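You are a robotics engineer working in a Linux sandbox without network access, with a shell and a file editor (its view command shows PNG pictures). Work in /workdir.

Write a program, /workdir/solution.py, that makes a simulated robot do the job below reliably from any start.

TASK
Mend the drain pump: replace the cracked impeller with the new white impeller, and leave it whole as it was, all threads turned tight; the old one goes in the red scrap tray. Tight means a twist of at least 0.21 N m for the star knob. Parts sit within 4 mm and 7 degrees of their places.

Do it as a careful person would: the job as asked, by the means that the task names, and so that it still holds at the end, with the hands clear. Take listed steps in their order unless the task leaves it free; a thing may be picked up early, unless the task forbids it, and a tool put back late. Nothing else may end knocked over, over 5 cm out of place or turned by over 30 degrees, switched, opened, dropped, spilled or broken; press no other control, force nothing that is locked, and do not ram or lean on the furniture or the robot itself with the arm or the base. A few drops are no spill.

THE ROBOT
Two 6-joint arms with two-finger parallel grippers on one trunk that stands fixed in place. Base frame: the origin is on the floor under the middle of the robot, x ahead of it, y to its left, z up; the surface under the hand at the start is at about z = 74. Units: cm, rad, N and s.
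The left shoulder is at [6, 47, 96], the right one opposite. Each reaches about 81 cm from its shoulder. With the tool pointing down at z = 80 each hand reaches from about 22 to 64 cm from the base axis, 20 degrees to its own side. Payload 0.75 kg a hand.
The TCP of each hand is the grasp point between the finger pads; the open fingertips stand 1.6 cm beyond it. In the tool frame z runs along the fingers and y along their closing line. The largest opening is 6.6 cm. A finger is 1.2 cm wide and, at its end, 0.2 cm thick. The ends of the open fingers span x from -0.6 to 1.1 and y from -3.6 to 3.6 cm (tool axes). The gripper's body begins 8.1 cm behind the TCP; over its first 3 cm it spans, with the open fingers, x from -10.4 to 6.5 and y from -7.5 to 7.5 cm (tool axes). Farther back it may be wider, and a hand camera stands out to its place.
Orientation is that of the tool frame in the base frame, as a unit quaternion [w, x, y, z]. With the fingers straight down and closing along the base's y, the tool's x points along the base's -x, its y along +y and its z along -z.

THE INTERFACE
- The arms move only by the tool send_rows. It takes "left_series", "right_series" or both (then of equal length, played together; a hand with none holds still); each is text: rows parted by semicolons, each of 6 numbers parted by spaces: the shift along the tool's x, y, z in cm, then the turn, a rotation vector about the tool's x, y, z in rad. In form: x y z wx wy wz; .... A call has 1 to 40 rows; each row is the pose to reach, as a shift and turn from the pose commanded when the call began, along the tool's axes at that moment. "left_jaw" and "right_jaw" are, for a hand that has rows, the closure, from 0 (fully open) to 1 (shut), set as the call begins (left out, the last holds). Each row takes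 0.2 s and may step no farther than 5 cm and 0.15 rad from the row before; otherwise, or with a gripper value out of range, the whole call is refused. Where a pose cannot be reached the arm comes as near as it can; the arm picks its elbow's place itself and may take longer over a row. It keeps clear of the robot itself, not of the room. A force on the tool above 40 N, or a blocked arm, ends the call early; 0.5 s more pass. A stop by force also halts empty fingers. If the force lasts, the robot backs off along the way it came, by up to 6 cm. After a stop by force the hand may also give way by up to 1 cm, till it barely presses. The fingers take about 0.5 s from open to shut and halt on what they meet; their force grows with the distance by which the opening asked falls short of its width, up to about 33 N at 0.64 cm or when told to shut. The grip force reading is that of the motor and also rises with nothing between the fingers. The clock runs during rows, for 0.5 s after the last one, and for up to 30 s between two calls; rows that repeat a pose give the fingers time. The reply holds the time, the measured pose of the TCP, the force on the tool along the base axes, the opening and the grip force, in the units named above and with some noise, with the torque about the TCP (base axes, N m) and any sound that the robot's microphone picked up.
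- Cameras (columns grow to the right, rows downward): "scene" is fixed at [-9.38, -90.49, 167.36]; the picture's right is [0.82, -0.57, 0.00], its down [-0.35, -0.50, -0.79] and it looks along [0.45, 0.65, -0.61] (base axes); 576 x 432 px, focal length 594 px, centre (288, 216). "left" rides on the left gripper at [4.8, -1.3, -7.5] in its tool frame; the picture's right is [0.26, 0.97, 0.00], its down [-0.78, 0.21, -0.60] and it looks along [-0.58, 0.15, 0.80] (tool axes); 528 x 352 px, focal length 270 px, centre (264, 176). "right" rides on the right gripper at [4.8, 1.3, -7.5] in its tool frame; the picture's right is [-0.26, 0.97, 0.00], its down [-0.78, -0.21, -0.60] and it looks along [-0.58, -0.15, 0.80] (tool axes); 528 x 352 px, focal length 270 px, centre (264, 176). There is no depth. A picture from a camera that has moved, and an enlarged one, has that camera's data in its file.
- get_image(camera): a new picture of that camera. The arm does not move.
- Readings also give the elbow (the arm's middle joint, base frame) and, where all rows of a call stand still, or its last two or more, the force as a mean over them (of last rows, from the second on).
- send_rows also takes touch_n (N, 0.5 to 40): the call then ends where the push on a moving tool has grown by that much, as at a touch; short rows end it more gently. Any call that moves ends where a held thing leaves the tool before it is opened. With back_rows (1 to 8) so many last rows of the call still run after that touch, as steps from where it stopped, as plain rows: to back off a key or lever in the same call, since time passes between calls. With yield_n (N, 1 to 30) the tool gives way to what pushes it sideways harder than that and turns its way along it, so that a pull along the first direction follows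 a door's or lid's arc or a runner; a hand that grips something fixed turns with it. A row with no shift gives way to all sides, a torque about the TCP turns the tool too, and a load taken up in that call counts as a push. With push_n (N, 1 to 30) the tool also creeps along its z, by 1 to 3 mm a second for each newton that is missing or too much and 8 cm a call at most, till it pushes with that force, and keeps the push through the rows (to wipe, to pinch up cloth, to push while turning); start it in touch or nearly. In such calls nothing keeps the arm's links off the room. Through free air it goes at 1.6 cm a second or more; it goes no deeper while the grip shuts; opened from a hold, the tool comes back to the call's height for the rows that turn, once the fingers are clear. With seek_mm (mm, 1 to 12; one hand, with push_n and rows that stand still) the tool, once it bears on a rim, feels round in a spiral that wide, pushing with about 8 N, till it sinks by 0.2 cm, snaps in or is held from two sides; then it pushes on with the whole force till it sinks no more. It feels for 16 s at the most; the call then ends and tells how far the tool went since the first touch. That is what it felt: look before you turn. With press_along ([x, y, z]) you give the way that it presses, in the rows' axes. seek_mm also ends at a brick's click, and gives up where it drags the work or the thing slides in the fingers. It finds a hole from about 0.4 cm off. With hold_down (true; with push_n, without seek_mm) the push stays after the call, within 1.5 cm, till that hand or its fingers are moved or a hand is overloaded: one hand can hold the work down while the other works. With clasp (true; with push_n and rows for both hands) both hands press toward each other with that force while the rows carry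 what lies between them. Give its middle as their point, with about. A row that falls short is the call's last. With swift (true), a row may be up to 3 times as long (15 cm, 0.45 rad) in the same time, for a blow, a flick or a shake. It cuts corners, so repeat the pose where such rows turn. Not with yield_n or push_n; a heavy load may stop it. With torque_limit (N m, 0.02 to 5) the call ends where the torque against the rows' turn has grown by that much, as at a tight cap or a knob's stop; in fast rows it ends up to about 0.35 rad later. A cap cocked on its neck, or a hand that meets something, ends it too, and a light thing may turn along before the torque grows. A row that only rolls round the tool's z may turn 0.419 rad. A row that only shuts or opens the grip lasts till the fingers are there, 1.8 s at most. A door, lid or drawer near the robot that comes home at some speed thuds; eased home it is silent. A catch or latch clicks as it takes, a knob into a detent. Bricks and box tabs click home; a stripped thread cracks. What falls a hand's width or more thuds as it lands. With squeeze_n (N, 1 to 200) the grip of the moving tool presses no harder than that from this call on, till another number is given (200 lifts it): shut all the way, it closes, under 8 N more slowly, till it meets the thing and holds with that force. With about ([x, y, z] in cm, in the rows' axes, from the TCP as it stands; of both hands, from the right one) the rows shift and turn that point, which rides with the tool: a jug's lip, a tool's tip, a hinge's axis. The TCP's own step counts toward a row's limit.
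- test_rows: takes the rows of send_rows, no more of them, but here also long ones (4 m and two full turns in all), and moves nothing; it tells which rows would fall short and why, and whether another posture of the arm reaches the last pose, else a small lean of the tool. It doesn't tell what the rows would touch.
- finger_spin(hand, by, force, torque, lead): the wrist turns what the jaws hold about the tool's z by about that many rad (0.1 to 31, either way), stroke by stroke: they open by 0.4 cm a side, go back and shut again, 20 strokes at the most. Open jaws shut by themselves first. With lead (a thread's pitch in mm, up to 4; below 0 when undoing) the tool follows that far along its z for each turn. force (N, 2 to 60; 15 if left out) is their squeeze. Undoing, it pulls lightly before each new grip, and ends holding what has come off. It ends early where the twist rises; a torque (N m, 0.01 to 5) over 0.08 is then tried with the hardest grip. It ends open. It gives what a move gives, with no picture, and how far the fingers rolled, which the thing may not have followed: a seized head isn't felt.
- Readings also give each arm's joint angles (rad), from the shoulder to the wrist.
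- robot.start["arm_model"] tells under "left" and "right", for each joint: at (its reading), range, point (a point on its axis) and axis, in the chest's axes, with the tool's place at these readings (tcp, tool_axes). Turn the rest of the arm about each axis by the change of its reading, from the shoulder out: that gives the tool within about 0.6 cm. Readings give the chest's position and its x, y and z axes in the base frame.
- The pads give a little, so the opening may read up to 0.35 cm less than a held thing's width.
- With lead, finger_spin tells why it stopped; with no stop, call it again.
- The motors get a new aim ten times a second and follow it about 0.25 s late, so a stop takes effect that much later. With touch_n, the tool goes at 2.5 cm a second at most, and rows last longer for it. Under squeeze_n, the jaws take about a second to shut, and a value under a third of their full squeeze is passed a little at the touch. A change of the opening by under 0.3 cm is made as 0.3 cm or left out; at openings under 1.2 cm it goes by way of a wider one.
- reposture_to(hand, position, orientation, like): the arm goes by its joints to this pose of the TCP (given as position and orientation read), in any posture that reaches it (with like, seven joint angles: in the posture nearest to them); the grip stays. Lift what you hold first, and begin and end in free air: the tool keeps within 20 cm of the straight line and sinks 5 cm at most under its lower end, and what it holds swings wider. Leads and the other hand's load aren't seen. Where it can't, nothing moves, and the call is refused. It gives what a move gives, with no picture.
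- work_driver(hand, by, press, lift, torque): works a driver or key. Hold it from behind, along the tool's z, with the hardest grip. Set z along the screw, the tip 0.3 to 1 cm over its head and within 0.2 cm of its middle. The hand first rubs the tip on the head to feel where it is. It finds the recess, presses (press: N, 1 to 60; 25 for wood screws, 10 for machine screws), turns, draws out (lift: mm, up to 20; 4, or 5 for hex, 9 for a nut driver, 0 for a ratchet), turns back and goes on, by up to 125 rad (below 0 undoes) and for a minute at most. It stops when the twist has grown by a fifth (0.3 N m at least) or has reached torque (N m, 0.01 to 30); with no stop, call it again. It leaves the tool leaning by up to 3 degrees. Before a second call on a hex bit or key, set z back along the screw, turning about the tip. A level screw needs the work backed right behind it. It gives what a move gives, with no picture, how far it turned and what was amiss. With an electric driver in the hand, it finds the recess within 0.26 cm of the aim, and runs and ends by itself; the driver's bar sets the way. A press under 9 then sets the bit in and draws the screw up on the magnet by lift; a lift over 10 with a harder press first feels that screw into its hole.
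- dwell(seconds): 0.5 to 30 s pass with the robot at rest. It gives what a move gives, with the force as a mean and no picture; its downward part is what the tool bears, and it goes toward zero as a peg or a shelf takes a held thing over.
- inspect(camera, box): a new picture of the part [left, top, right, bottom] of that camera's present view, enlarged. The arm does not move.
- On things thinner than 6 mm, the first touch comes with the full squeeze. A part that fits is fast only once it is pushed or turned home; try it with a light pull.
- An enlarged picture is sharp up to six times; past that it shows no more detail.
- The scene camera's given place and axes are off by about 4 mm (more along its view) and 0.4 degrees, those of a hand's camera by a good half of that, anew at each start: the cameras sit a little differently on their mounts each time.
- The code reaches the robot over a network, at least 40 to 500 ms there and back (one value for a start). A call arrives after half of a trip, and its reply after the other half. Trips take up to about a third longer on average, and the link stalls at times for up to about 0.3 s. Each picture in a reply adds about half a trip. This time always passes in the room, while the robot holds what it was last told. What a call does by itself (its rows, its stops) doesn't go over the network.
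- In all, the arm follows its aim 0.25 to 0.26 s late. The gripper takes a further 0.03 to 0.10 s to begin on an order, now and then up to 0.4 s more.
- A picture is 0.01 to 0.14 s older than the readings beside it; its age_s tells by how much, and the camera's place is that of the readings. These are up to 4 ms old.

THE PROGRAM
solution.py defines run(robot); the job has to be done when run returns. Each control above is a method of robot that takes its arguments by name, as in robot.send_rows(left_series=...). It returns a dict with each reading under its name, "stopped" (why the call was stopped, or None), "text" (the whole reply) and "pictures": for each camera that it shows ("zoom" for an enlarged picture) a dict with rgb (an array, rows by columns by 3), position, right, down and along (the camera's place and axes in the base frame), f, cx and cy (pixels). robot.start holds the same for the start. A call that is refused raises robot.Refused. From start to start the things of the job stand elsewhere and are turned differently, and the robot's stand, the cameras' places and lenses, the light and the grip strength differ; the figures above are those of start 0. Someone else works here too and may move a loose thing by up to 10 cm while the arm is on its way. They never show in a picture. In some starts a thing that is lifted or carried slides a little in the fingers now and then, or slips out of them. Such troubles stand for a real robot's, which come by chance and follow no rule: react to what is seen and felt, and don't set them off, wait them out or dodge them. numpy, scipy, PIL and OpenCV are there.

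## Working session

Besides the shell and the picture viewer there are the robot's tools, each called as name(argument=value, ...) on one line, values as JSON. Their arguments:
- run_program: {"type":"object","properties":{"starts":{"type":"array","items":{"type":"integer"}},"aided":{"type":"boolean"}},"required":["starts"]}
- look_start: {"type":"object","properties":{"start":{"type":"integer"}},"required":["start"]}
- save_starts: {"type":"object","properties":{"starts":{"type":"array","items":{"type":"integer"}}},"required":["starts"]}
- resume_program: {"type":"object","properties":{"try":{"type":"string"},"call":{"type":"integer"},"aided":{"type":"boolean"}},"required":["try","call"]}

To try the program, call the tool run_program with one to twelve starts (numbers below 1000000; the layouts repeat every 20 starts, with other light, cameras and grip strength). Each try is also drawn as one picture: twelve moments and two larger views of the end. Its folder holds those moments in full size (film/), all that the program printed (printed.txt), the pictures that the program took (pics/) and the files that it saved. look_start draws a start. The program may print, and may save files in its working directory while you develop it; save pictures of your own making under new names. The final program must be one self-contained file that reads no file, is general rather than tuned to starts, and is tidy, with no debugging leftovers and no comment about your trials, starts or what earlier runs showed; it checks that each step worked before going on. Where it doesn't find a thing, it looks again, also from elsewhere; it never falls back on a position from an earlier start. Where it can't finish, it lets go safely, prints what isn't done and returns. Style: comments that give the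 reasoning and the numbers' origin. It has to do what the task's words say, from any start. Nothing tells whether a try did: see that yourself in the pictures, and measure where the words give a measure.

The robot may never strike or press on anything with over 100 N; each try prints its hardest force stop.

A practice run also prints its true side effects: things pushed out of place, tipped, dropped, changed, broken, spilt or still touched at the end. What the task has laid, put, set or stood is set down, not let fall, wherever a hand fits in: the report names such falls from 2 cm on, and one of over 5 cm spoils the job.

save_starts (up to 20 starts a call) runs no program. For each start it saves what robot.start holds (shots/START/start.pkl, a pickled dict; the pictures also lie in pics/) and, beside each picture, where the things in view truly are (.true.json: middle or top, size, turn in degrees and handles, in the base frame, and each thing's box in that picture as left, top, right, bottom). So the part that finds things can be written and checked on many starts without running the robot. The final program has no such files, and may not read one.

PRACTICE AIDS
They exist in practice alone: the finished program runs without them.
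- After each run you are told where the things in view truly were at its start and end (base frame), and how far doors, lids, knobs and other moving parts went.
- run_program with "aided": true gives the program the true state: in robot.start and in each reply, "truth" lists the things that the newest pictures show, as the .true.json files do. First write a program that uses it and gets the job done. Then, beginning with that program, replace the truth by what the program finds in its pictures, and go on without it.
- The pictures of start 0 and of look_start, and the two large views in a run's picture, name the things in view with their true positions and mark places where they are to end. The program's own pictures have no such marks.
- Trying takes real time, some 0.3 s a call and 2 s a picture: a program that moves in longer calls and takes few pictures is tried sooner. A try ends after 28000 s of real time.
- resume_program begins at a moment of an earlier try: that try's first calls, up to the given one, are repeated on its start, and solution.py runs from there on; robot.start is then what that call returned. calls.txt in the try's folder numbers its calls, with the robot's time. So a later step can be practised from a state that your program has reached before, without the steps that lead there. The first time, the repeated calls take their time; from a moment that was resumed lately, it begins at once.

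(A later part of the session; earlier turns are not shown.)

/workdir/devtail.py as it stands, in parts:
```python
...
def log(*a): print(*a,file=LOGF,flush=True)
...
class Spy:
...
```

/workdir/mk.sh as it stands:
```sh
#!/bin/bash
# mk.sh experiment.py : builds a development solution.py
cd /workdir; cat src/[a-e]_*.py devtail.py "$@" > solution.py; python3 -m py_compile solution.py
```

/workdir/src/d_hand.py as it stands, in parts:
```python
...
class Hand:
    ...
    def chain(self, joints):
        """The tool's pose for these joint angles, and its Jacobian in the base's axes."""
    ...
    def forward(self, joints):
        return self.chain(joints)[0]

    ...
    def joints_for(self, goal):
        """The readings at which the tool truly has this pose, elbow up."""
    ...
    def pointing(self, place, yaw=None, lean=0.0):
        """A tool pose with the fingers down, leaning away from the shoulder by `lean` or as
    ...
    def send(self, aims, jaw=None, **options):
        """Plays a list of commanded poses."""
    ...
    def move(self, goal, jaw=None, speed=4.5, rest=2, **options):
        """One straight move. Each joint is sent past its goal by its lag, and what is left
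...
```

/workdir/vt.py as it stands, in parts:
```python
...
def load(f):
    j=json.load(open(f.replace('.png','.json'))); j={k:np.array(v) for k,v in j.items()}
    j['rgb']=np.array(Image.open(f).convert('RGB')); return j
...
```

```bash
cd /workdir; cat > sh.py <<'E'
import sys,re
for l in open(sys.argv[1]):
    l=l.rstrip()
    l=re.sub(r' q \[[^\]]*\]','',l); l=re.sub(r' \[[\d\.]+, [\d\.]+\] \[[\d\., ]+\]$','',l); l=re.sub(r' +',' ',l)
    if l.startswith(' truth'): print(' |'+l.replace(' truth','').replace('star ','').replace('pump ',''),end='')
    else: print('\n'+l,end='')
E
for s in 19 14; do python3 sh.py runs/007_start$s/log.txt | grep -v back; echo; done
```

```text
seat 0.9902569108729472
0.8373195938524125 [ 0.007 0.003 0.001 -0.041 0.032 -0.038 0.531 0.48 0.069 -0.006 0.007 0.014 0.001 -0.004 0. ]
lean 0.0
0.8755825052494559 [ 0.059 0.02 0.059 -0.003 0.002 -0.001]
0.8751589295011604 [-0.145 -0.077 -0.734 0.002 -0.006 0.004]
0.8728833321192624 [-0.041 0.035 0.01 -0.003 -0.001 -0.001]
#22 at t 31.7 p [-0.02 5.75 11.12] tilt [-0.1 0.1] gap 4.41 gf 0.1 F [-6. -6.2 0.6] M [0.02, -0.03, -0.05]
#24 stroke t 38.0 p [ 0.09 5.79 10.97] tilt [0. 0.1] gap 3.09 gf 19.4 F [-0.8 -0.4 1.2] M [0.06, -0.07, -0.1] | motor [49.0, -14.0, 77.5] yaw -90.0 tilt 0 | knob [49.0, -8.3, 82.6] yaw 149.0 tilt 0 | knob [49.0, -19.7, 82.5] yaw -90.0 tilt 0
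#30 stroke t 51.0 p [ 0.07 5.78 11.6 ] tilt [0.1 0.4] gap 3.12 gf 9.2 F [-3. -1.4 -0.9] M [0.13, -0.09, -0.07] | motor [49.0, -14.0, 77.5] yaw -90.0 tilt 0 | knob [49.0, -8.3, 82.7] yaw 29.0 tilt 0 | knob [49.0, -19.7, 82.5] yaw -90.0 tilt 0
#36 stroke t 64.6 p [-0.14 5.73 11.1 ] tilt [-0. -0.3] gap 3.12 gf 8.5 F [-4.6 -3.8 4.2] M [0.13, -0.06, -0.09] | motor [49.0, -14.0, 77.5] yaw -90.0 tilt 0 | knob [49.0, -8.3, 82.7] yaw -93.0 tilt 0 | knob [49.0, -19.7, 82.5] yaw -90.0 tilt 0
#41 stroke t 76.2 p [-0.12 5.79 11.27] tilt [ 0.1 -0.1] gap 3.12 gf 9.1 F [1.5 2.2 0.2] M [0.15, 0.03, -0.08] | motor [49.0, -14.0, 77.5] yaw -90.0 tilt 0 | knob [49.0, -8.3, 82.8] yaw 147.0 tilt 0 | knob [49.0, -19.7, 82.5] yaw -90.0 tilt 0
#47 stroke t 89.7 p [ 0.18 6.04 12.1 ] tilt [0.5 0.7] gap 3.12 gf 8.6 F [1. 2.3 4. ] M [-0.03, 0.16, -0.05] | motor [48.9, -13.7, 77.5] yaw -92.0 tilt 0 | knob [49.1, -8.0, 82.9] yaw 27.0 tilt 0 | knob [48.7, -19.4, 82.5] yaw -92.0 tilt 0
#53 stroke t 103.0 p [-0.13 5.97 11.54] tilt [-0.1 0.3] gap 3.12 gf 8.2 F [-2.5 -1.3 0.5] M [0.14, -0.12, -0.08] | motor [48.8, -13.7, 77.5] yaw -92.0 tilt 0 | knob [49.0, -8.0, 82.9] yaw -94.0 tilt 0 | knob [48.6, -19.4, 82.5] yaw -92.0 tilt 0
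#59 stroke t 116.1 p [-0.44 6.03 11.71] tilt [-0. -0.2] gap 3.12 gf 8.9 F [-2.8 -1.6 0. ] M [0.02, 0.09, -0.07] | motor [48.7, -13.7, 77.5] yaw -92.0 tilt 0 | knob [48.9, -8.0, 83.0] yaw 147.0 tilt 0 | knob [48.6, -19.4, 82.5] yaw -92.0 tilt 0
#65 stroke t 129.6 p [-1.08 5.88 11.05] tilt [-1.6 -1. ] gap 3.12 gf 8.3 F [-7.4 -4.9 3.7] M [-0.02, -0.04, -0.12] | motor [48.3, -13.8, 77.5] yaw -89.0 tilt 0 | knob [48.2, -8.1, 83.1] yaw 28.0 tilt 0 | knob [48.5, -19.5, 82.5] yaw -89.0 tilt 0
#67 pull t 131.0 p [-0.99 5.73 11.3 ] tilt [-1.9 -1.4] gap 3.12 gf 8.1 F [-6.6 -3.7 -6.8] M [0.02, 0.05, -0.05] | motor [48.4, -13.8, 77.6] yaw -89.0 tilt 1 | knob [48.3, -8.2, 83.3] yaw 28.0 tilt 1 | knob [48.5, -19.6, 82.6] yaw -89.0 tilt 1
#74 stroke t 145.2 p [-1.13 6.05 11.64] tilt [-1.3 -0.6] gap 3.12 gf 8.9 F [-8.9 -5.6 0. ] M [-0.08, 0.03, -0.08] | motor [48.4, -13.6, 77.5] yaw -89.0 tilt 0 | knob [48.3, -7.9, 83.1] yaw -92.0 tilt 0 | knob [48.5, -19.3, 82.5] yaw -89.0 tilt 0
#76 pull t 146.6 p [-1.11 5.83 11.89] tilt [-1.6 -0.9] gap 3.12 gf 9.3 F [-6.1 -4. -8.1] M [0.13, 0.02, -0.08] | motor [48.4, -13.7, 77.6] yaw -89.0 tilt 1 | knob [48.3, -8.1, 83.4] yaw -92.0 tilt 1 | knob [48.5, -19.5, 82.6] yaw -89.0 tilt 1
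#83 stroke t 160.9 p [-0.61 6.24 11.97] tilt [-0.3 -0. ] gap 3.12 gf 8.5 F [-3.9 -1.5 0.4] M [0.05, 0.05, -0.05] | motor [48.5, -13.5, 77.5] yaw -90.0 tilt 0 | knob [48.8, -7.7, 83.3] yaw 145.0 tilt 7 | knob [48.5, -19.2, 82.5] yaw -90.0 tilt 0
#85 pull t 162.5 p [-0.23 5.86 12.86] tilt [-0.2 -0.3] gap 3.12 gf 8.7 F [-2.6 -1.8 -2.8] M [0.05, -0.07, -0.04] | motor [48.5, -13.5, 77.5] yaw -90.0 tilt 0 | knob [49.2, -8.1, 84.1] yaw 145.0 tilt 7 | knob [48.5, -19.2, 82.5] yaw -90.0 tilt 0
#87 lift t 168.0 p [-0.29 5.96 14.28] tilt [-0.2 0.1] gap 3.12 gf 8.9 F [ 2.8 1.8 -1.2] M [-0.02, -0.02, 0.05] | knob [48.5, -8.5, 85.6] yaw 25.0 tilt 7 | knob [48.5, -19.2, 82.5] yaw -90.0 tilt 0


seat 0.9914065587427472
0.8693571089161765 [ 0.009 0.002 0.006 -0.037 0.019 0.046 0.444 0.326 0.128 0.017 0.012 0.015 0.001 -0.002 -0. ]
lean 0.09
0.8902423752140954 [ 0.232 0.063 0.213 -0.004 0.011 -0. ]
0.8853597741567786 [ 0.092 0.123 0.621 -0.007 0.004 0. ]
0.8619788620394224 [-0.12 -0.129 -0.327 0.006 -0.005 0.001]
#28 at t 41.4 p [ 0.1 5.7 11.46] tilt [4. 3.8] gap 4.41 gf 0.0 F [ 0.2 0.2 -1.6] M [0.03, 0.0, -0.04]
#30 stroke t 48.0 p [-0.09 5.72 11.89] tilt [4. 4.] gap 3.11 gf 18.0 F [-6.1 -6. -7.8] M [0.18, 0.02, -0.08] | motor [49.0, -8.9, 77.5] yaw -90.0 tilt 0 | knob [49.0, -3.2, 82.7] yaw 151.0 tilt 0 | knob [49.0, -14.6, 82.6] yaw -90.0 tilt 0
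#36 stroke t 61.3 p [-0.65 5.67 10.92] tilt [2.9 3.2] gap 3.11 gf 9.5 F [-4.7 -2.4 -0.1] M [0.07, 0.04, -0.09] | motor [48.7, -8.9, 77.5] yaw -89.0 tilt 0 | knob [48.6, -3.2, 82.7] yaw 30.0 tilt 0 | knob [48.9, -14.6, 82.5] yaw -89.0 tilt 0
#42 stroke t 74.8 p [-0.44 5.87 11.18] tilt [3. 3.2] gap 2.9 gf 8.6 F [-4.1 -2.8 1.3] M [0.02, 0.07, -0.09] | motor [48.8, -8.8, 77.5] yaw -90.0 tilt 0 | knob [48.8, -3.1, 82.7] yaw -119.0 tilt 0 | knob [48.8, -14.5, 82.5] yaw -90.0 tilt 0
#48 stroke t 88.4 p [-1.01 5.88 10.37] tilt [2.1 2.6] gap 2.73 gf 8.3 F [-2.7 -0.8 0. ] M [0.08, 0.16, -0.06] | motor [48.5, -8.8, 77.5] yaw -88.0 tilt 0 | knob [48.3, -3.1, 82.8] yaw 120.0 tilt 0 | knob [48.7, -14.5, 82.5] yaw -88.0 tilt 0
#54 stroke t 102.5 p [-0.83 6.21 11.66] tilt [3. 3.7] gap 2.94 gf 7.9 F [-5.4 -2.2 0.6] M [-0.02, 0.02, -0.1] | motor [48.6, -8.4, 77.5] yaw -91.0 tilt 0 | knob [48.7, -2.7, 82.9] yaw 1.0 tilt 0 | knob [48.5, -14.1, 82.5] yaw -91.0 tilt 0
#60 stroke t 116.3 p [-1.22 6.2 10.8 ] tilt [2.2 3.1] gap 2.9 gf 8.9 F [-6.4 -2.4 1.3] M [0.07, 0.1, -0.08] | motor [48.5, -8.4, 77.5] yaw -91.0 tilt 0 | knob [48.6, -2.7, 82.9] yaw -120.0 tilt 0 | knob [48.4, -14.1, 82.5] yaw -91.0 tilt 0
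#66 stroke t 129.9 p [-0.03 5.78 12.07] tilt [3.7 3.8] gap 2.94 gf 8.8 F [-2.6 0.5 8.2] M [-0.18, 0.14, -0.1] | motor [47.2, -8.5, 77.5] yaw -111.0 tilt 0 | knob [49.3, -3.2, 83.0] yaw -60.0 tilt 0 | knob [45.2, -13.8, 82.5] yaw -111.0 tilt 0
#72 stroke t 143.4 p [-0.39 5.75 11.56] tilt [3.4 3.5] gap 3.11 gf 8.3 F [-1.9 -1.4 -5.5] M [-0.01, 0.05, -0.08] | motor [46.9, -8.6, 77.6] yaw -109.0 tilt 0 | knob [48.7, -3.3, 83.1] yaw 77.0 tilt 0 | knob [45.0, -14.0, 82.6] yaw -109.0 tilt 0
#74 pull t 145.1 p [-0.39 5.35 12.08] tilt [2.9 2.7] gap 3.11 gf 7.8 F [-3.4 -3.5 -8.1] M [0.03, 0.09, -0.13] | motor [46.9, -8.7, 77.8] yaw -109.0 tilt 2 | knob [48.7, -3.5, 83.5] yaw 77.0 tilt 2 | knob [44.9, -14.3, 82.6] yaw -109.0 tilt 2
#81 stroke t 159.5 p [-0.31 5.81 12.05] tilt [3.1 3.6] gap 3.11 gf 7.9 F [-0.7 0.5 7.9] M [-0.14, 0.12, -0.1] | motor [47.0, -8.5, 77.5] yaw -110.0 tilt 0 | knob [48.9, -3.2, 83.1] yaw -44.0 tilt 0 | knob [45.0, -13.9, 82.5] yaw -110.0 tilt 0
#83 pull t 161.5 p [-0.35 5.63 12.25] tilt [3. 3.] gap 3.11 gf 9.1 F [-6.2 -6.7 -7.3] M [-0.01, -0.06, 0.02] | motor [46.9, -8.6, 77.6] yaw -110.0 tilt 1 | knob [48.8, -3.3, 83.2] yaw -44.0 tilt 1 | knob [45.0, -14.0, 82.6] yaw -110.0 tilt 1
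#90 stroke t 176.8 p [-0.48 5.92 12.62] tilt [3.6 3.7] gap 2.9 gf 9.3 F [-11.3 -9.8 -3.9] M [0.06, 0.04, -0.07] | motor [46.9, -8.3, 77.5] yaw -112.0 tilt 0 | knob [49.1, -3.0, 83.1] yaw 180.0 tilt 0 | knob [44.8, -13.5, 82.5] yaw -112.0 tilt 0
#92 pull t 178.4 p [-0.18 5.57 13.13] tilt [3.4 3.3] gap 2.9 gf 9.8 F [-8. -9.5 -9.1] M [0.11, 0.03, -0.05] | motor [47.1, -8.3, 77.7] yaw -113.0 tilt 2 | knob [49.3, -3.3, 83.6] yaw 179.0 tilt 2 | knob [44.8, -13.7, 82.6] yaw -113.0 tilt 2
#98 stroke t 191.5 p [-0.19 5.94 11.47] tilt [3.8 3.6] gap 2.94 gf 7.9 F [4.4 4.7 5.9] M [-0.13, 0.08, -0.03] | motor [46.8, -8.3, 77.5] yaw -111.0 tilt 0 | knob [48.9, -3.0, 83.2] yaw 61.0 tilt 1 | knob [44.8, -13.6, 82.5] yaw -111.0 tilt 0
#100 pull t 193.5 p [-0.43 5.86 12.68] tilt [3.3 3.1] gap 2.9 gf 9.7 F [-5.7 -5.9 0.4] M [0.06, 0.0, -0.01] | motor [46.8, -8.3, 77.5] yaw -111.0 tilt 0 | knob [48.8, -3.1, 84.3] yaw 60.0 tilt 2 | knob [44.8, -13.6, 82.5] yaw -111.0 tilt 0
#102 lift t 199.1 p [-0.6 5.64 12.35] tilt [3.1 3.4] gap 2.9 gf 9.5 F [10. 9.3 -6.4] M [-0.06, 0.03, 0.05] | knob [48.4, -3.4, 83.8] yaw -59.0 tilt 3 | knob [44.6, -14.1, 82.6] yaw -110.0 tilt 3
```

```bash
cd /workdir; python3 -c "
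import pickle,numpy as np
np.set_printoptions(linewidth=200,suppress=True)
for s in (19,14):
  print(s)
  for n,q0,g,c,q in pickle.load(open(f'runs/007_start{s}/jl.pkl','rb'))[3:24]:
    f=lambda x:' '.join('%4d'%v for v in np.round(x*1000))
    print('%3d'%n,'el %.2f'%g[2],'want',f(g-q0),'| cmd-q',f(c-q),'| moved',f(q-q0))
"
```

```text
19
  7 el 2.14 want  -77 -415  773    0 -759 -1178 | cmd-q   -5  -12    7    4   -4  -10 | moved  -75 -421  775   -1 -760 -1173
  9 el 0.67 want   98  856 -1470    4 1118 -386 | cmd-q    4  -15   24    2  -19   -3 | moved   96  878 -1503    7 1138 -392
 11 el 0.72 want    1  -12   88   -4  -85    5 | cmd-q    3  -40   31    1  -18    7 | moved    0   -2   91   -7  -87    3
 12 el 0.72 want    1  -10   -3    3    2    2 | cmd-q    4  -39   16    3  -16    9 | moved    0   -9   -3    5    5    0
 14 el 0.77 want    1   10   45   -2  -59    2 | cmd-q    3  -13   23    1  -17    3 | moved    2    4   54   -5  -63    7
 15 el 0.77 want   -1    6   -8    3    4   -5 | cmd-q   -3   -8    7    1   -9   -1 | moved    0    0   -7    7    0   -9
 16 el 0.77 want   -1    6   -1   -4    4    4 | cmd-q   -2   -8   13   -3  -15   11 | moved   -2    5   -7   -4    9    0
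 17 el 0.77 want    1    1    6    0   -5    4 | cmd-q    4  -11   10    2   -3    7 | moved    0    4   24   -3  -21    7
 18 el 0.77 want    1   -3  -18    3   16   -3 | cmd-q    5  -29   17    4  -18   -4 | moved    0   -4  -38    3   33    0
 20 el 0.79 want    0   10   40   -1  -43   -4 | cmd-q    4   -5   20    2  -12   -4 | moved    0    5   49   -3  -52   -3
 21 el 0.79 want    0    4  -10    2    8   -1 | cmd-q    4   -7    9    3  -10    0 | moved    0    6  -13    5   10   -2
 27 el 0.79 want   -2   -7    7   -2    0   14 | cmd-q   -2  -34   29   -1  -16    9 | moved    0    0    2   -2    5   11
 28 el 0.79 want   -2   -7    5    0   -5    3 | cmd-q   -3  -33   17    4  -11   -1 | moved    0   -7   16   -3  -12   12
 29 el 0.79 want   -2    0  -11    3    7   -9 | cmd-q   -5  -25   10    6  -10  -10 | moved    0   -2  -18    3   10   -7
 33 el 0.79 want    1    4    6   -2   -3   21 | cmd-q    3   -9   17    5  -11    2 | moved    0    1   14   -5   -7   18
 34 el 0.79 want    1    3   -8    3    4    3 | cmd-q    4   -7    4    4   -9    5 | moved    0    0  -10    8    7    0
 35 el 0.79 want    1    3    2   -5   -3    3 | cmd-q    6   -6   14   -1   -8    7 | moved    0    2    7   -3   -9    0
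 39 el 0.78 want   -4   -4  -10    2    8   14 | cmd-q   -3  -28    4    2   -7    4 | moved   -2   -2  -14    4   11   16
 40 el 0.78 want   -2   -2    4   -2   -3   -2 | cmd-q   -4  -29   18    1  -11   -6 | moved    0    0    5   -5   -4    0
 44 el 0.78 want   -1    3   -8    5    5   12 | cmd-q   -3   -6    4    4   -4    5 | moved   -2    0   -9    7    3   10
 45 el 0.78 want    1    3    1   -2    2    2 | cmd-q    2   -7   12    2  -11    1 | moved    0    3    9   -4    9    6
14
  7 el 2.01 want  -63 -452  873    5 -819 -1161 | cmd-q   -3  -12    6   -7   -1    3 | moved  -62 -458  883   13 -826 -1164
  9 el 0.50 want   70  848 -1518   -8 1041 -404 | cmd-q    4   -8   19   -4  -14   -9 | moved   69  863 -1545  -14 1058 -393
 11 el 0.48 want    0   31   12    6   -7  -12 | cmd-q    2  -15   24    2  -12   -9 | moved    0   40   18    3  -11   -9
 12 el 0.48 want    0   -9   -6    3    4   -3 | cmd-q    0  -35   66   -1  -33  -11 | moved    2   -7  -63    5   30   -1
 13 el 0.48 want   -2   -2   57   -2  -26   -2 | cmd-q   -3  -44   42    0  -19   -6 | moved   -2    7   85   -7  -40   -6
 14 el 0.48 want    0   -9  -28    5   14    4 | cmd-q    1  -40   39    1  -18    3 | moved    0  -11  -35    7   16    4
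 15 el 0.48 want    0    2    7   -2   -2    0 | cmd-q    1  -24   54   -2  -32    0 | moved    0    5    6   -3    7    0
 17 el 0.52 want    0   12   36    1  -60    1 | cmd-q    1  -24   22   -3  -13    1 | moved    0   13   68    5  -77    0
 18 el 0.52 want    0   -1  -32   -4   17    1 | cmd-q    1  -30   16    0  -13    2 | moved    0  -13  -35  -10   19    0
 19 el 0.52 want    0   12    3    6   -2    1 | cmd-q    2   -6    2   -1    2    2 | moved    0    4   33   10  -21    0
 20 el 0.52 want    0    8  -30   -4   19    1 | cmd-q    2  -10   23   -2  -19    2 | moved    0   10  -61   -7   42    0
 21 el 0.52 want    0   -2   31    3  -23    1 | cmd-q    2  -35   24   -2  -12    3 | moved    0    4   40    7  -31    0
 23 el 0.53 want    0    4    5   -5  -15    1 | cmd-q    2   -8   12   -4  -13    4 | moved    0   -2   18   -7  -16    0
 24 el 0.53 want    0    6  -13    2    1    1 | cmd-q    3  -12   28    2  -24    5 | moved    0    9  -42    0   16    0
 25 el 0.53 want    0   -3   29    2  -15    1 | cmd-q    3  -38   46    4  -28    5 | moved    0    3   21    0  -13    0
 26 el 0.53 want    0   -6    8    2   -2    1 | cmd-q    3  -42   38   -1  -22    4 | moved    0    0   14    7   -7    2
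 27 el 0.53 want    0   -6   -6   -5    5   -1 | cmd-q    3  -40   31    0  -20   -4 | moved    0   -7  -14   -9    7    0
 33 el 0.53 want   -2   14    8    1    1   11 | cmd-q   -3  -10   25    0  -11    4 | moved    0    3   28    3   -7   12
 34 el 0.53 want   -2   11  -20   -2    8   -1 | cmd-q   -5  -17   38   -5  -28   -6 | moved    0   16  -45    0   23    0
 35 el 0.53 want   -2   -5   25   -2  -15   -1 | cmd-q   -6  -36   27   -2  -12   -7 | moved    0   -5   47   -5  -33    0
 39 el 0.53 want    1   13  -15    3   14   22 | cmd-q    1  -10   21    3  -13    4 | moved    0    6  -21    2   17   20
```

```bash
cd /workdir; cat > exp2.py <<'E'
def run(robot):
    robot=Spy(robot); H=Hand(robot,'right')
    b=0.3
    for r,name in ((57.5,'far'),(50,'mid')):
        p=H.shoulder+[r*np.cos(b),r*np.sin(b),-9]
        H.move(H.pointing(p),rest=6)
        qc=H.joints_for(H.aim); log(name,qc)
        for j,steps in ((2,[10,10,10,10,-10,-10,-10,-10,-10,-10,30,-30,20]),(1,[-8,-8,-8,-8,8,8,8,8,8,-25,25,-10]),(4,[5,5,5,-5,-5,-5,-5,15,-15])):
            for s in steps:
                q0=H.joints.copy(); qc=qc.copy(); qc[j]+=s/1000; a=H.forward(qc)
                H.send([a]*5)
                tau=H.chain(H.joints)[1].T@np.r_[H.force/100,H.reply['right_moment']]
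                f=lambda x:' '.join('%4d'%v for v in np.round(x*1000))
                log(j,'%4d'%s,'moved',f((H.joints-q0)[[1,2,4]]),'| cmd-q',f((qc-H.joints)[[1,2,4]]),'| tau',np.round(tau[[1,2,4]],2))
E
./mk.sh exp2.py
```

```text
(no output)
```

run_program(starts=[14], aided=true)

```text
start 14: the program ran to its end; ended at 115 s after 70 calls; force stops 0; side effects: none; picture: runs/008_start14/film.png
truly, at the start (base frame, cm): pump motor middle [49.0, -9.0, 77.5], turned -90.0 degrees; pump housing middle [47.6, -9.0, 82.6], turned -90.0 degrees; white impeller middle [53.0, -30.5, 75.8], turned -90.0 degrees; star knob middle [49.0, -3.3, 82.5], turned -90.0 degrees; star knob middle [49.0, -14.7, 82.5], turned -90.0 degrees; scrap top [51.4, 20.8, 74.4], turned -78.0 degrees; red scrap tray middle [51.4, 20.8, 75.2], turned -78.0 degrees; spares board middle [53.0, -34.0, 75.1], turned -90.0 degrees
truly, at the end (base frame, cm): pump motor middle [49.0, -9.0, 77.5], turned -90.0 degrees; pump housing middle [47.6, -9.0, 82.6], turned -90.0 degrees; white impeller middle [53.0, -30.5, 75.8], turned -90.0 degrees; star knob middle [49.0, -3.3, 82.5], turned -90.0 degrees; scrap top [51.4, 20.8, 74.4], turned -78.0 degrees; spares board middle [53.0, -34.0, 75.1], turned -90.0 degrees; drain pump leaflet middle [77.9, -19.4, 87.3], turned -83.0 degrees; red scrap tray middle [51.4, 20.8, 75.2], turned -78.0 degrees
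```

```bash
cd /workdir; cat runs/008_start14/log.txt
```

```text
far [ 0.297  0.932  0.711 -0.004  1.491 -0.005]
2   10 moved    8   -5   11 | cmd-q   -5    7  -12 | tau [0.97 1.92 1.6 ]
2   10 moved    4    3    3 | cmd-q   -9   14  -15 | tau [1.07 1.88 1.5 ]
2   10 moved    1   27  -12 | cmd-q  -10   -3   -3 | tau [0.86 1.18 0.79]
2   10 moved    0   -4    7 | cmd-q  -10   11  -10 | tau [0.88 1.11 0.72]
2  -10 moved    0   -5    0 | cmd-q  -10    6  -10 | tau [0.91 1.64 1.28]
2  -10 moved    2  -23    3 | cmd-q  -12   19  -13 | tau [-0.31 -0.27 -0.1 ]
2  -10 moved    0   -2   -5 | cmd-q  -12   11   -8 | tau [0.38 0.37 0.23]
2  -10 moved    0  -21   11 | cmd-q  -12   22  -19 | tau [1.12 1.99 1.63]
2  -10 moved    0   -7   -4 | cmd-q  -12   19  -15 | tau [0.37 1.61 1.65]
2  -10 moved    4  -12    0 | cmd-q  -16   21  -15 | tau [-0.89 -0.55 -0.09]
2   30 moved    1   35   -7 | cmd-q  -17   16   -8 | tau [-0.35 -0.44 -0.32]
2  -30 moved   -1  -24    2 | cmd-q  -16   10  -10 | tau [-0.15  0.02  0.13]
2   20 moved    1   12    0 | cmd-q  -17   18  -10 | tau [-1.17 -1.3  -0.79]
1   -8 moved   -1    9   -7 | cmd-q  -24    9   -3 | tau [-0.02 -1.09 -1.24]
1   -8 moved   -2    3   -3 | cmd-q  -30    6    0 | tau [-0.75 -2.2  -2.07]
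1   -8 moved   -9   -2    3 | cmd-q  -29    8   -3 | tau [-0.64 -1.91 -1.78]
1   -8 moved   -2   -5    9 | cmd-q  -35   13  -12 | tau [ 1.12  0.37 -0.27]
1    8 moved   -1   -3    3 | cmd-q  -26   16  -15 | tau [1.08 1.22 0.73]
1    8 moved    1    0   -7 | cmd-q  -19   16   -8 | tau [-0.21 -0.76 -0.75]
1    8 moved    0    1   -2 | cmd-q  -11   15   -6 | tau [-0.22 -0.61 -0.56]
1    8 moved    0    6   -1 | cmd-q   -3    9   -5 | tau [-0.75 -0.13  0.32]
1    8 moved   11   -7    5 | cmd-q   -6   16  -10 | tau [0.1  0.57 0.63]
1  -25 moved    0    5   -5 | cmd-q  -31   11   -5 | tau [ 0.35 -0.35 -0.65]
1   25 moved    0   10   -7 | cmd-q   -6    1    2 | tau [0.23 0.33 0.21]
1  -10 moved    0  -10    8 | cmd-q  -16   11   -6 | tau [-0.3  -0.56 -0.44]
4    5 moved    0    9    6 | cmd-q  -16    2   -7 | tau [1.05 1.22 0.76]
4    5 moved    0    7   -6 | cmd-q  -16   -5    4 | tau [-0.37 -1.62 -1.61]
4    5 moved    0   -2    9 | cmd-q  -16   -3    0 | tau [0.91 1.03 0.61]
4   -5 moved   -2  -16    9 | cmd-q  -14   13  -14 | tau [1.03 1.56 1.16]
4   -5 moved    0    0   -7 | cmd-q  -14   13  -12 | tau [0.67 1.24 1.01]
4   -5 moved    2   -2   -9 | cmd-q  -16   15   -8 | tau [-0.9  -0.96 -0.54]
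4   -5 moved    0   -1   -3 | cmd-q  -16   16  -10 | tau [-0.13 -0.43 -0.41]
4   15 moved    0   12   10 | cmd-q  -16    4   -5 | tau [0.4  0.45 0.27]
4  -15 moved   -2   -7   -9 | cmd-q  -14   11  -11 | tau [1.33 1.7  1.15]
mid [ 0.305  0.584  1.333 -0.012  1.216  0.006]
2   10 moved    0    4    3 | cmd-q  -16    4    0 | tau [ 0.52 -0.43 -0.61]
2   10 moved    0    8    0 | cmd-q  -16    6    0 | tau [-0.08 -1.29 -0.98]
2   10 moved    0   13   -1 | cmd-q  -16    3    1 | tau [-0.13 -1.27 -0.9 ]
2   10 moved   -1   10    0 | cmd-q  -15    3    1 | tau [-0.28 -1.51 -1.  ]
2  -10 moved    0   -2    3 | cmd-q  -15   -5   -2 | tau [ 1.24  0.48 -0.17]
2  -10 moved    0  -10    4 | cmd-q  -15   -5   -6 | tau [0.98 0.95 0.26]
2  -10 moved   -2  -12    0 | cmd-q  -13   -3   -6 | tau [0.96 1.02 0.36]
2  -10 moved    0  -11   -2 | cmd-q  -13   -2   -4 | tau [0.86 1.06 0.42]
2  -10 moved    0   -2   -2 | cmd-q  -13  -10   -2 | tau [0.53 0.44 0.13]
2  -10 moved    0   -7   -5 | cmd-q  -13  -13    3 | tau [0.51 0.45 0.17]
2   30 moved    0    9    3 | cmd-q  -13    8    0 | tau [-0.68 -1.13 -0.56]
2  -30 moved   -2  -10   -3 | cmd-q  -11  -12    3 | tau [0.88 1.03 0.46]
2   20 moved    2    8   -3 | cmd-q  -13    0    6 | tau [-0.11 -0.3  -0.21]
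1   -8 moved   -2    0    5 | cmd-q  -19    0    1 | tau [ 0.16 -0.72 -0.6 ]
1   -8 moved   -5    2   -2 | cmd-q  -22   -2    3 | tau [ 0.49 -0.53 -0.61]
1   -8 moved   -9    0    2 | cmd-q  -21   -2    1 | tau [ 0.02 -0.98 -0.74]
1   -8 moved   -9    0    0 | cmd-q  -20   -2    1 | tau [ 0.64 -0.12 -0.42]
1    8 moved    0    0   -4 | cmd-q  -12   -2    5 | tau [ 0.19 -0.87 -0.73]
1    8 moved    0    0    2 | cmd-q   -4   -2    3 | tau [ 0.22 -0.24 -0.26]
1    8 moved    0    0    0 | cmd-q    4   -2    3 | tau [-0.47 -0.78 -0.38]
1    8 moved    6    0    0 | cmd-q    6   -2    3 | tau [-0.46 -0.13  0.14]
1    8 moved   10    0    0 | cmd-q    4   -2    3 | tau [0.35 0.99 0.61]
1  -25 moved    0    0    2 | cmd-q  -21   -2    1 | tau [ 0.43 -0.65 -0.67]
1   25 moved    0    2    3 | cmd-q    4   -4   -2 | tau [-0.11  0.72  0.59]
1  -10 moved    0    0   -2 | cmd-q   -6   -4    0 | tau [ 0.14 -0.09 -0.14]
4    5 moved    0    0    6 | cmd-q   -6   -4   -1 | tau [0.19 0.29 0.13]
4    5 moved    0    0    0 | cmd-q   -6   -4    4 | tau [-0.38 -0.61 -0.31]
4    5 moved    0    0    8 | cmd-q   -6   -4    1 | tau [0.13 0.4  0.23]
4   -5 moved    0    0   -7 | cmd-q   -6   -4    3 | tau [-0.18 -0.37 -0.2 ]
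4   -5 moved    0    0    0 | cmd-q   -6   -4   -2 | tau [-0.37 -0.2   0.03]
4   -5 moved    0    0   -8 | cmd-q   -6   -4    1 | tau [-0.05 -0.17 -0.07]
4   -5 moved    0   -2   -5 | cmd-q   -6   -2    1 | tau [-0.27 -0.17  0.01]
4   15 moved    0    0   15 | cmd-q   -6   -2    1 | tau [-0.11 -0.25 -0.18]
4  -15 moved    0    0  -12 | cmd-q   -6   -2   -2 | tau [ 0.06 -0.04 -0.03]
```

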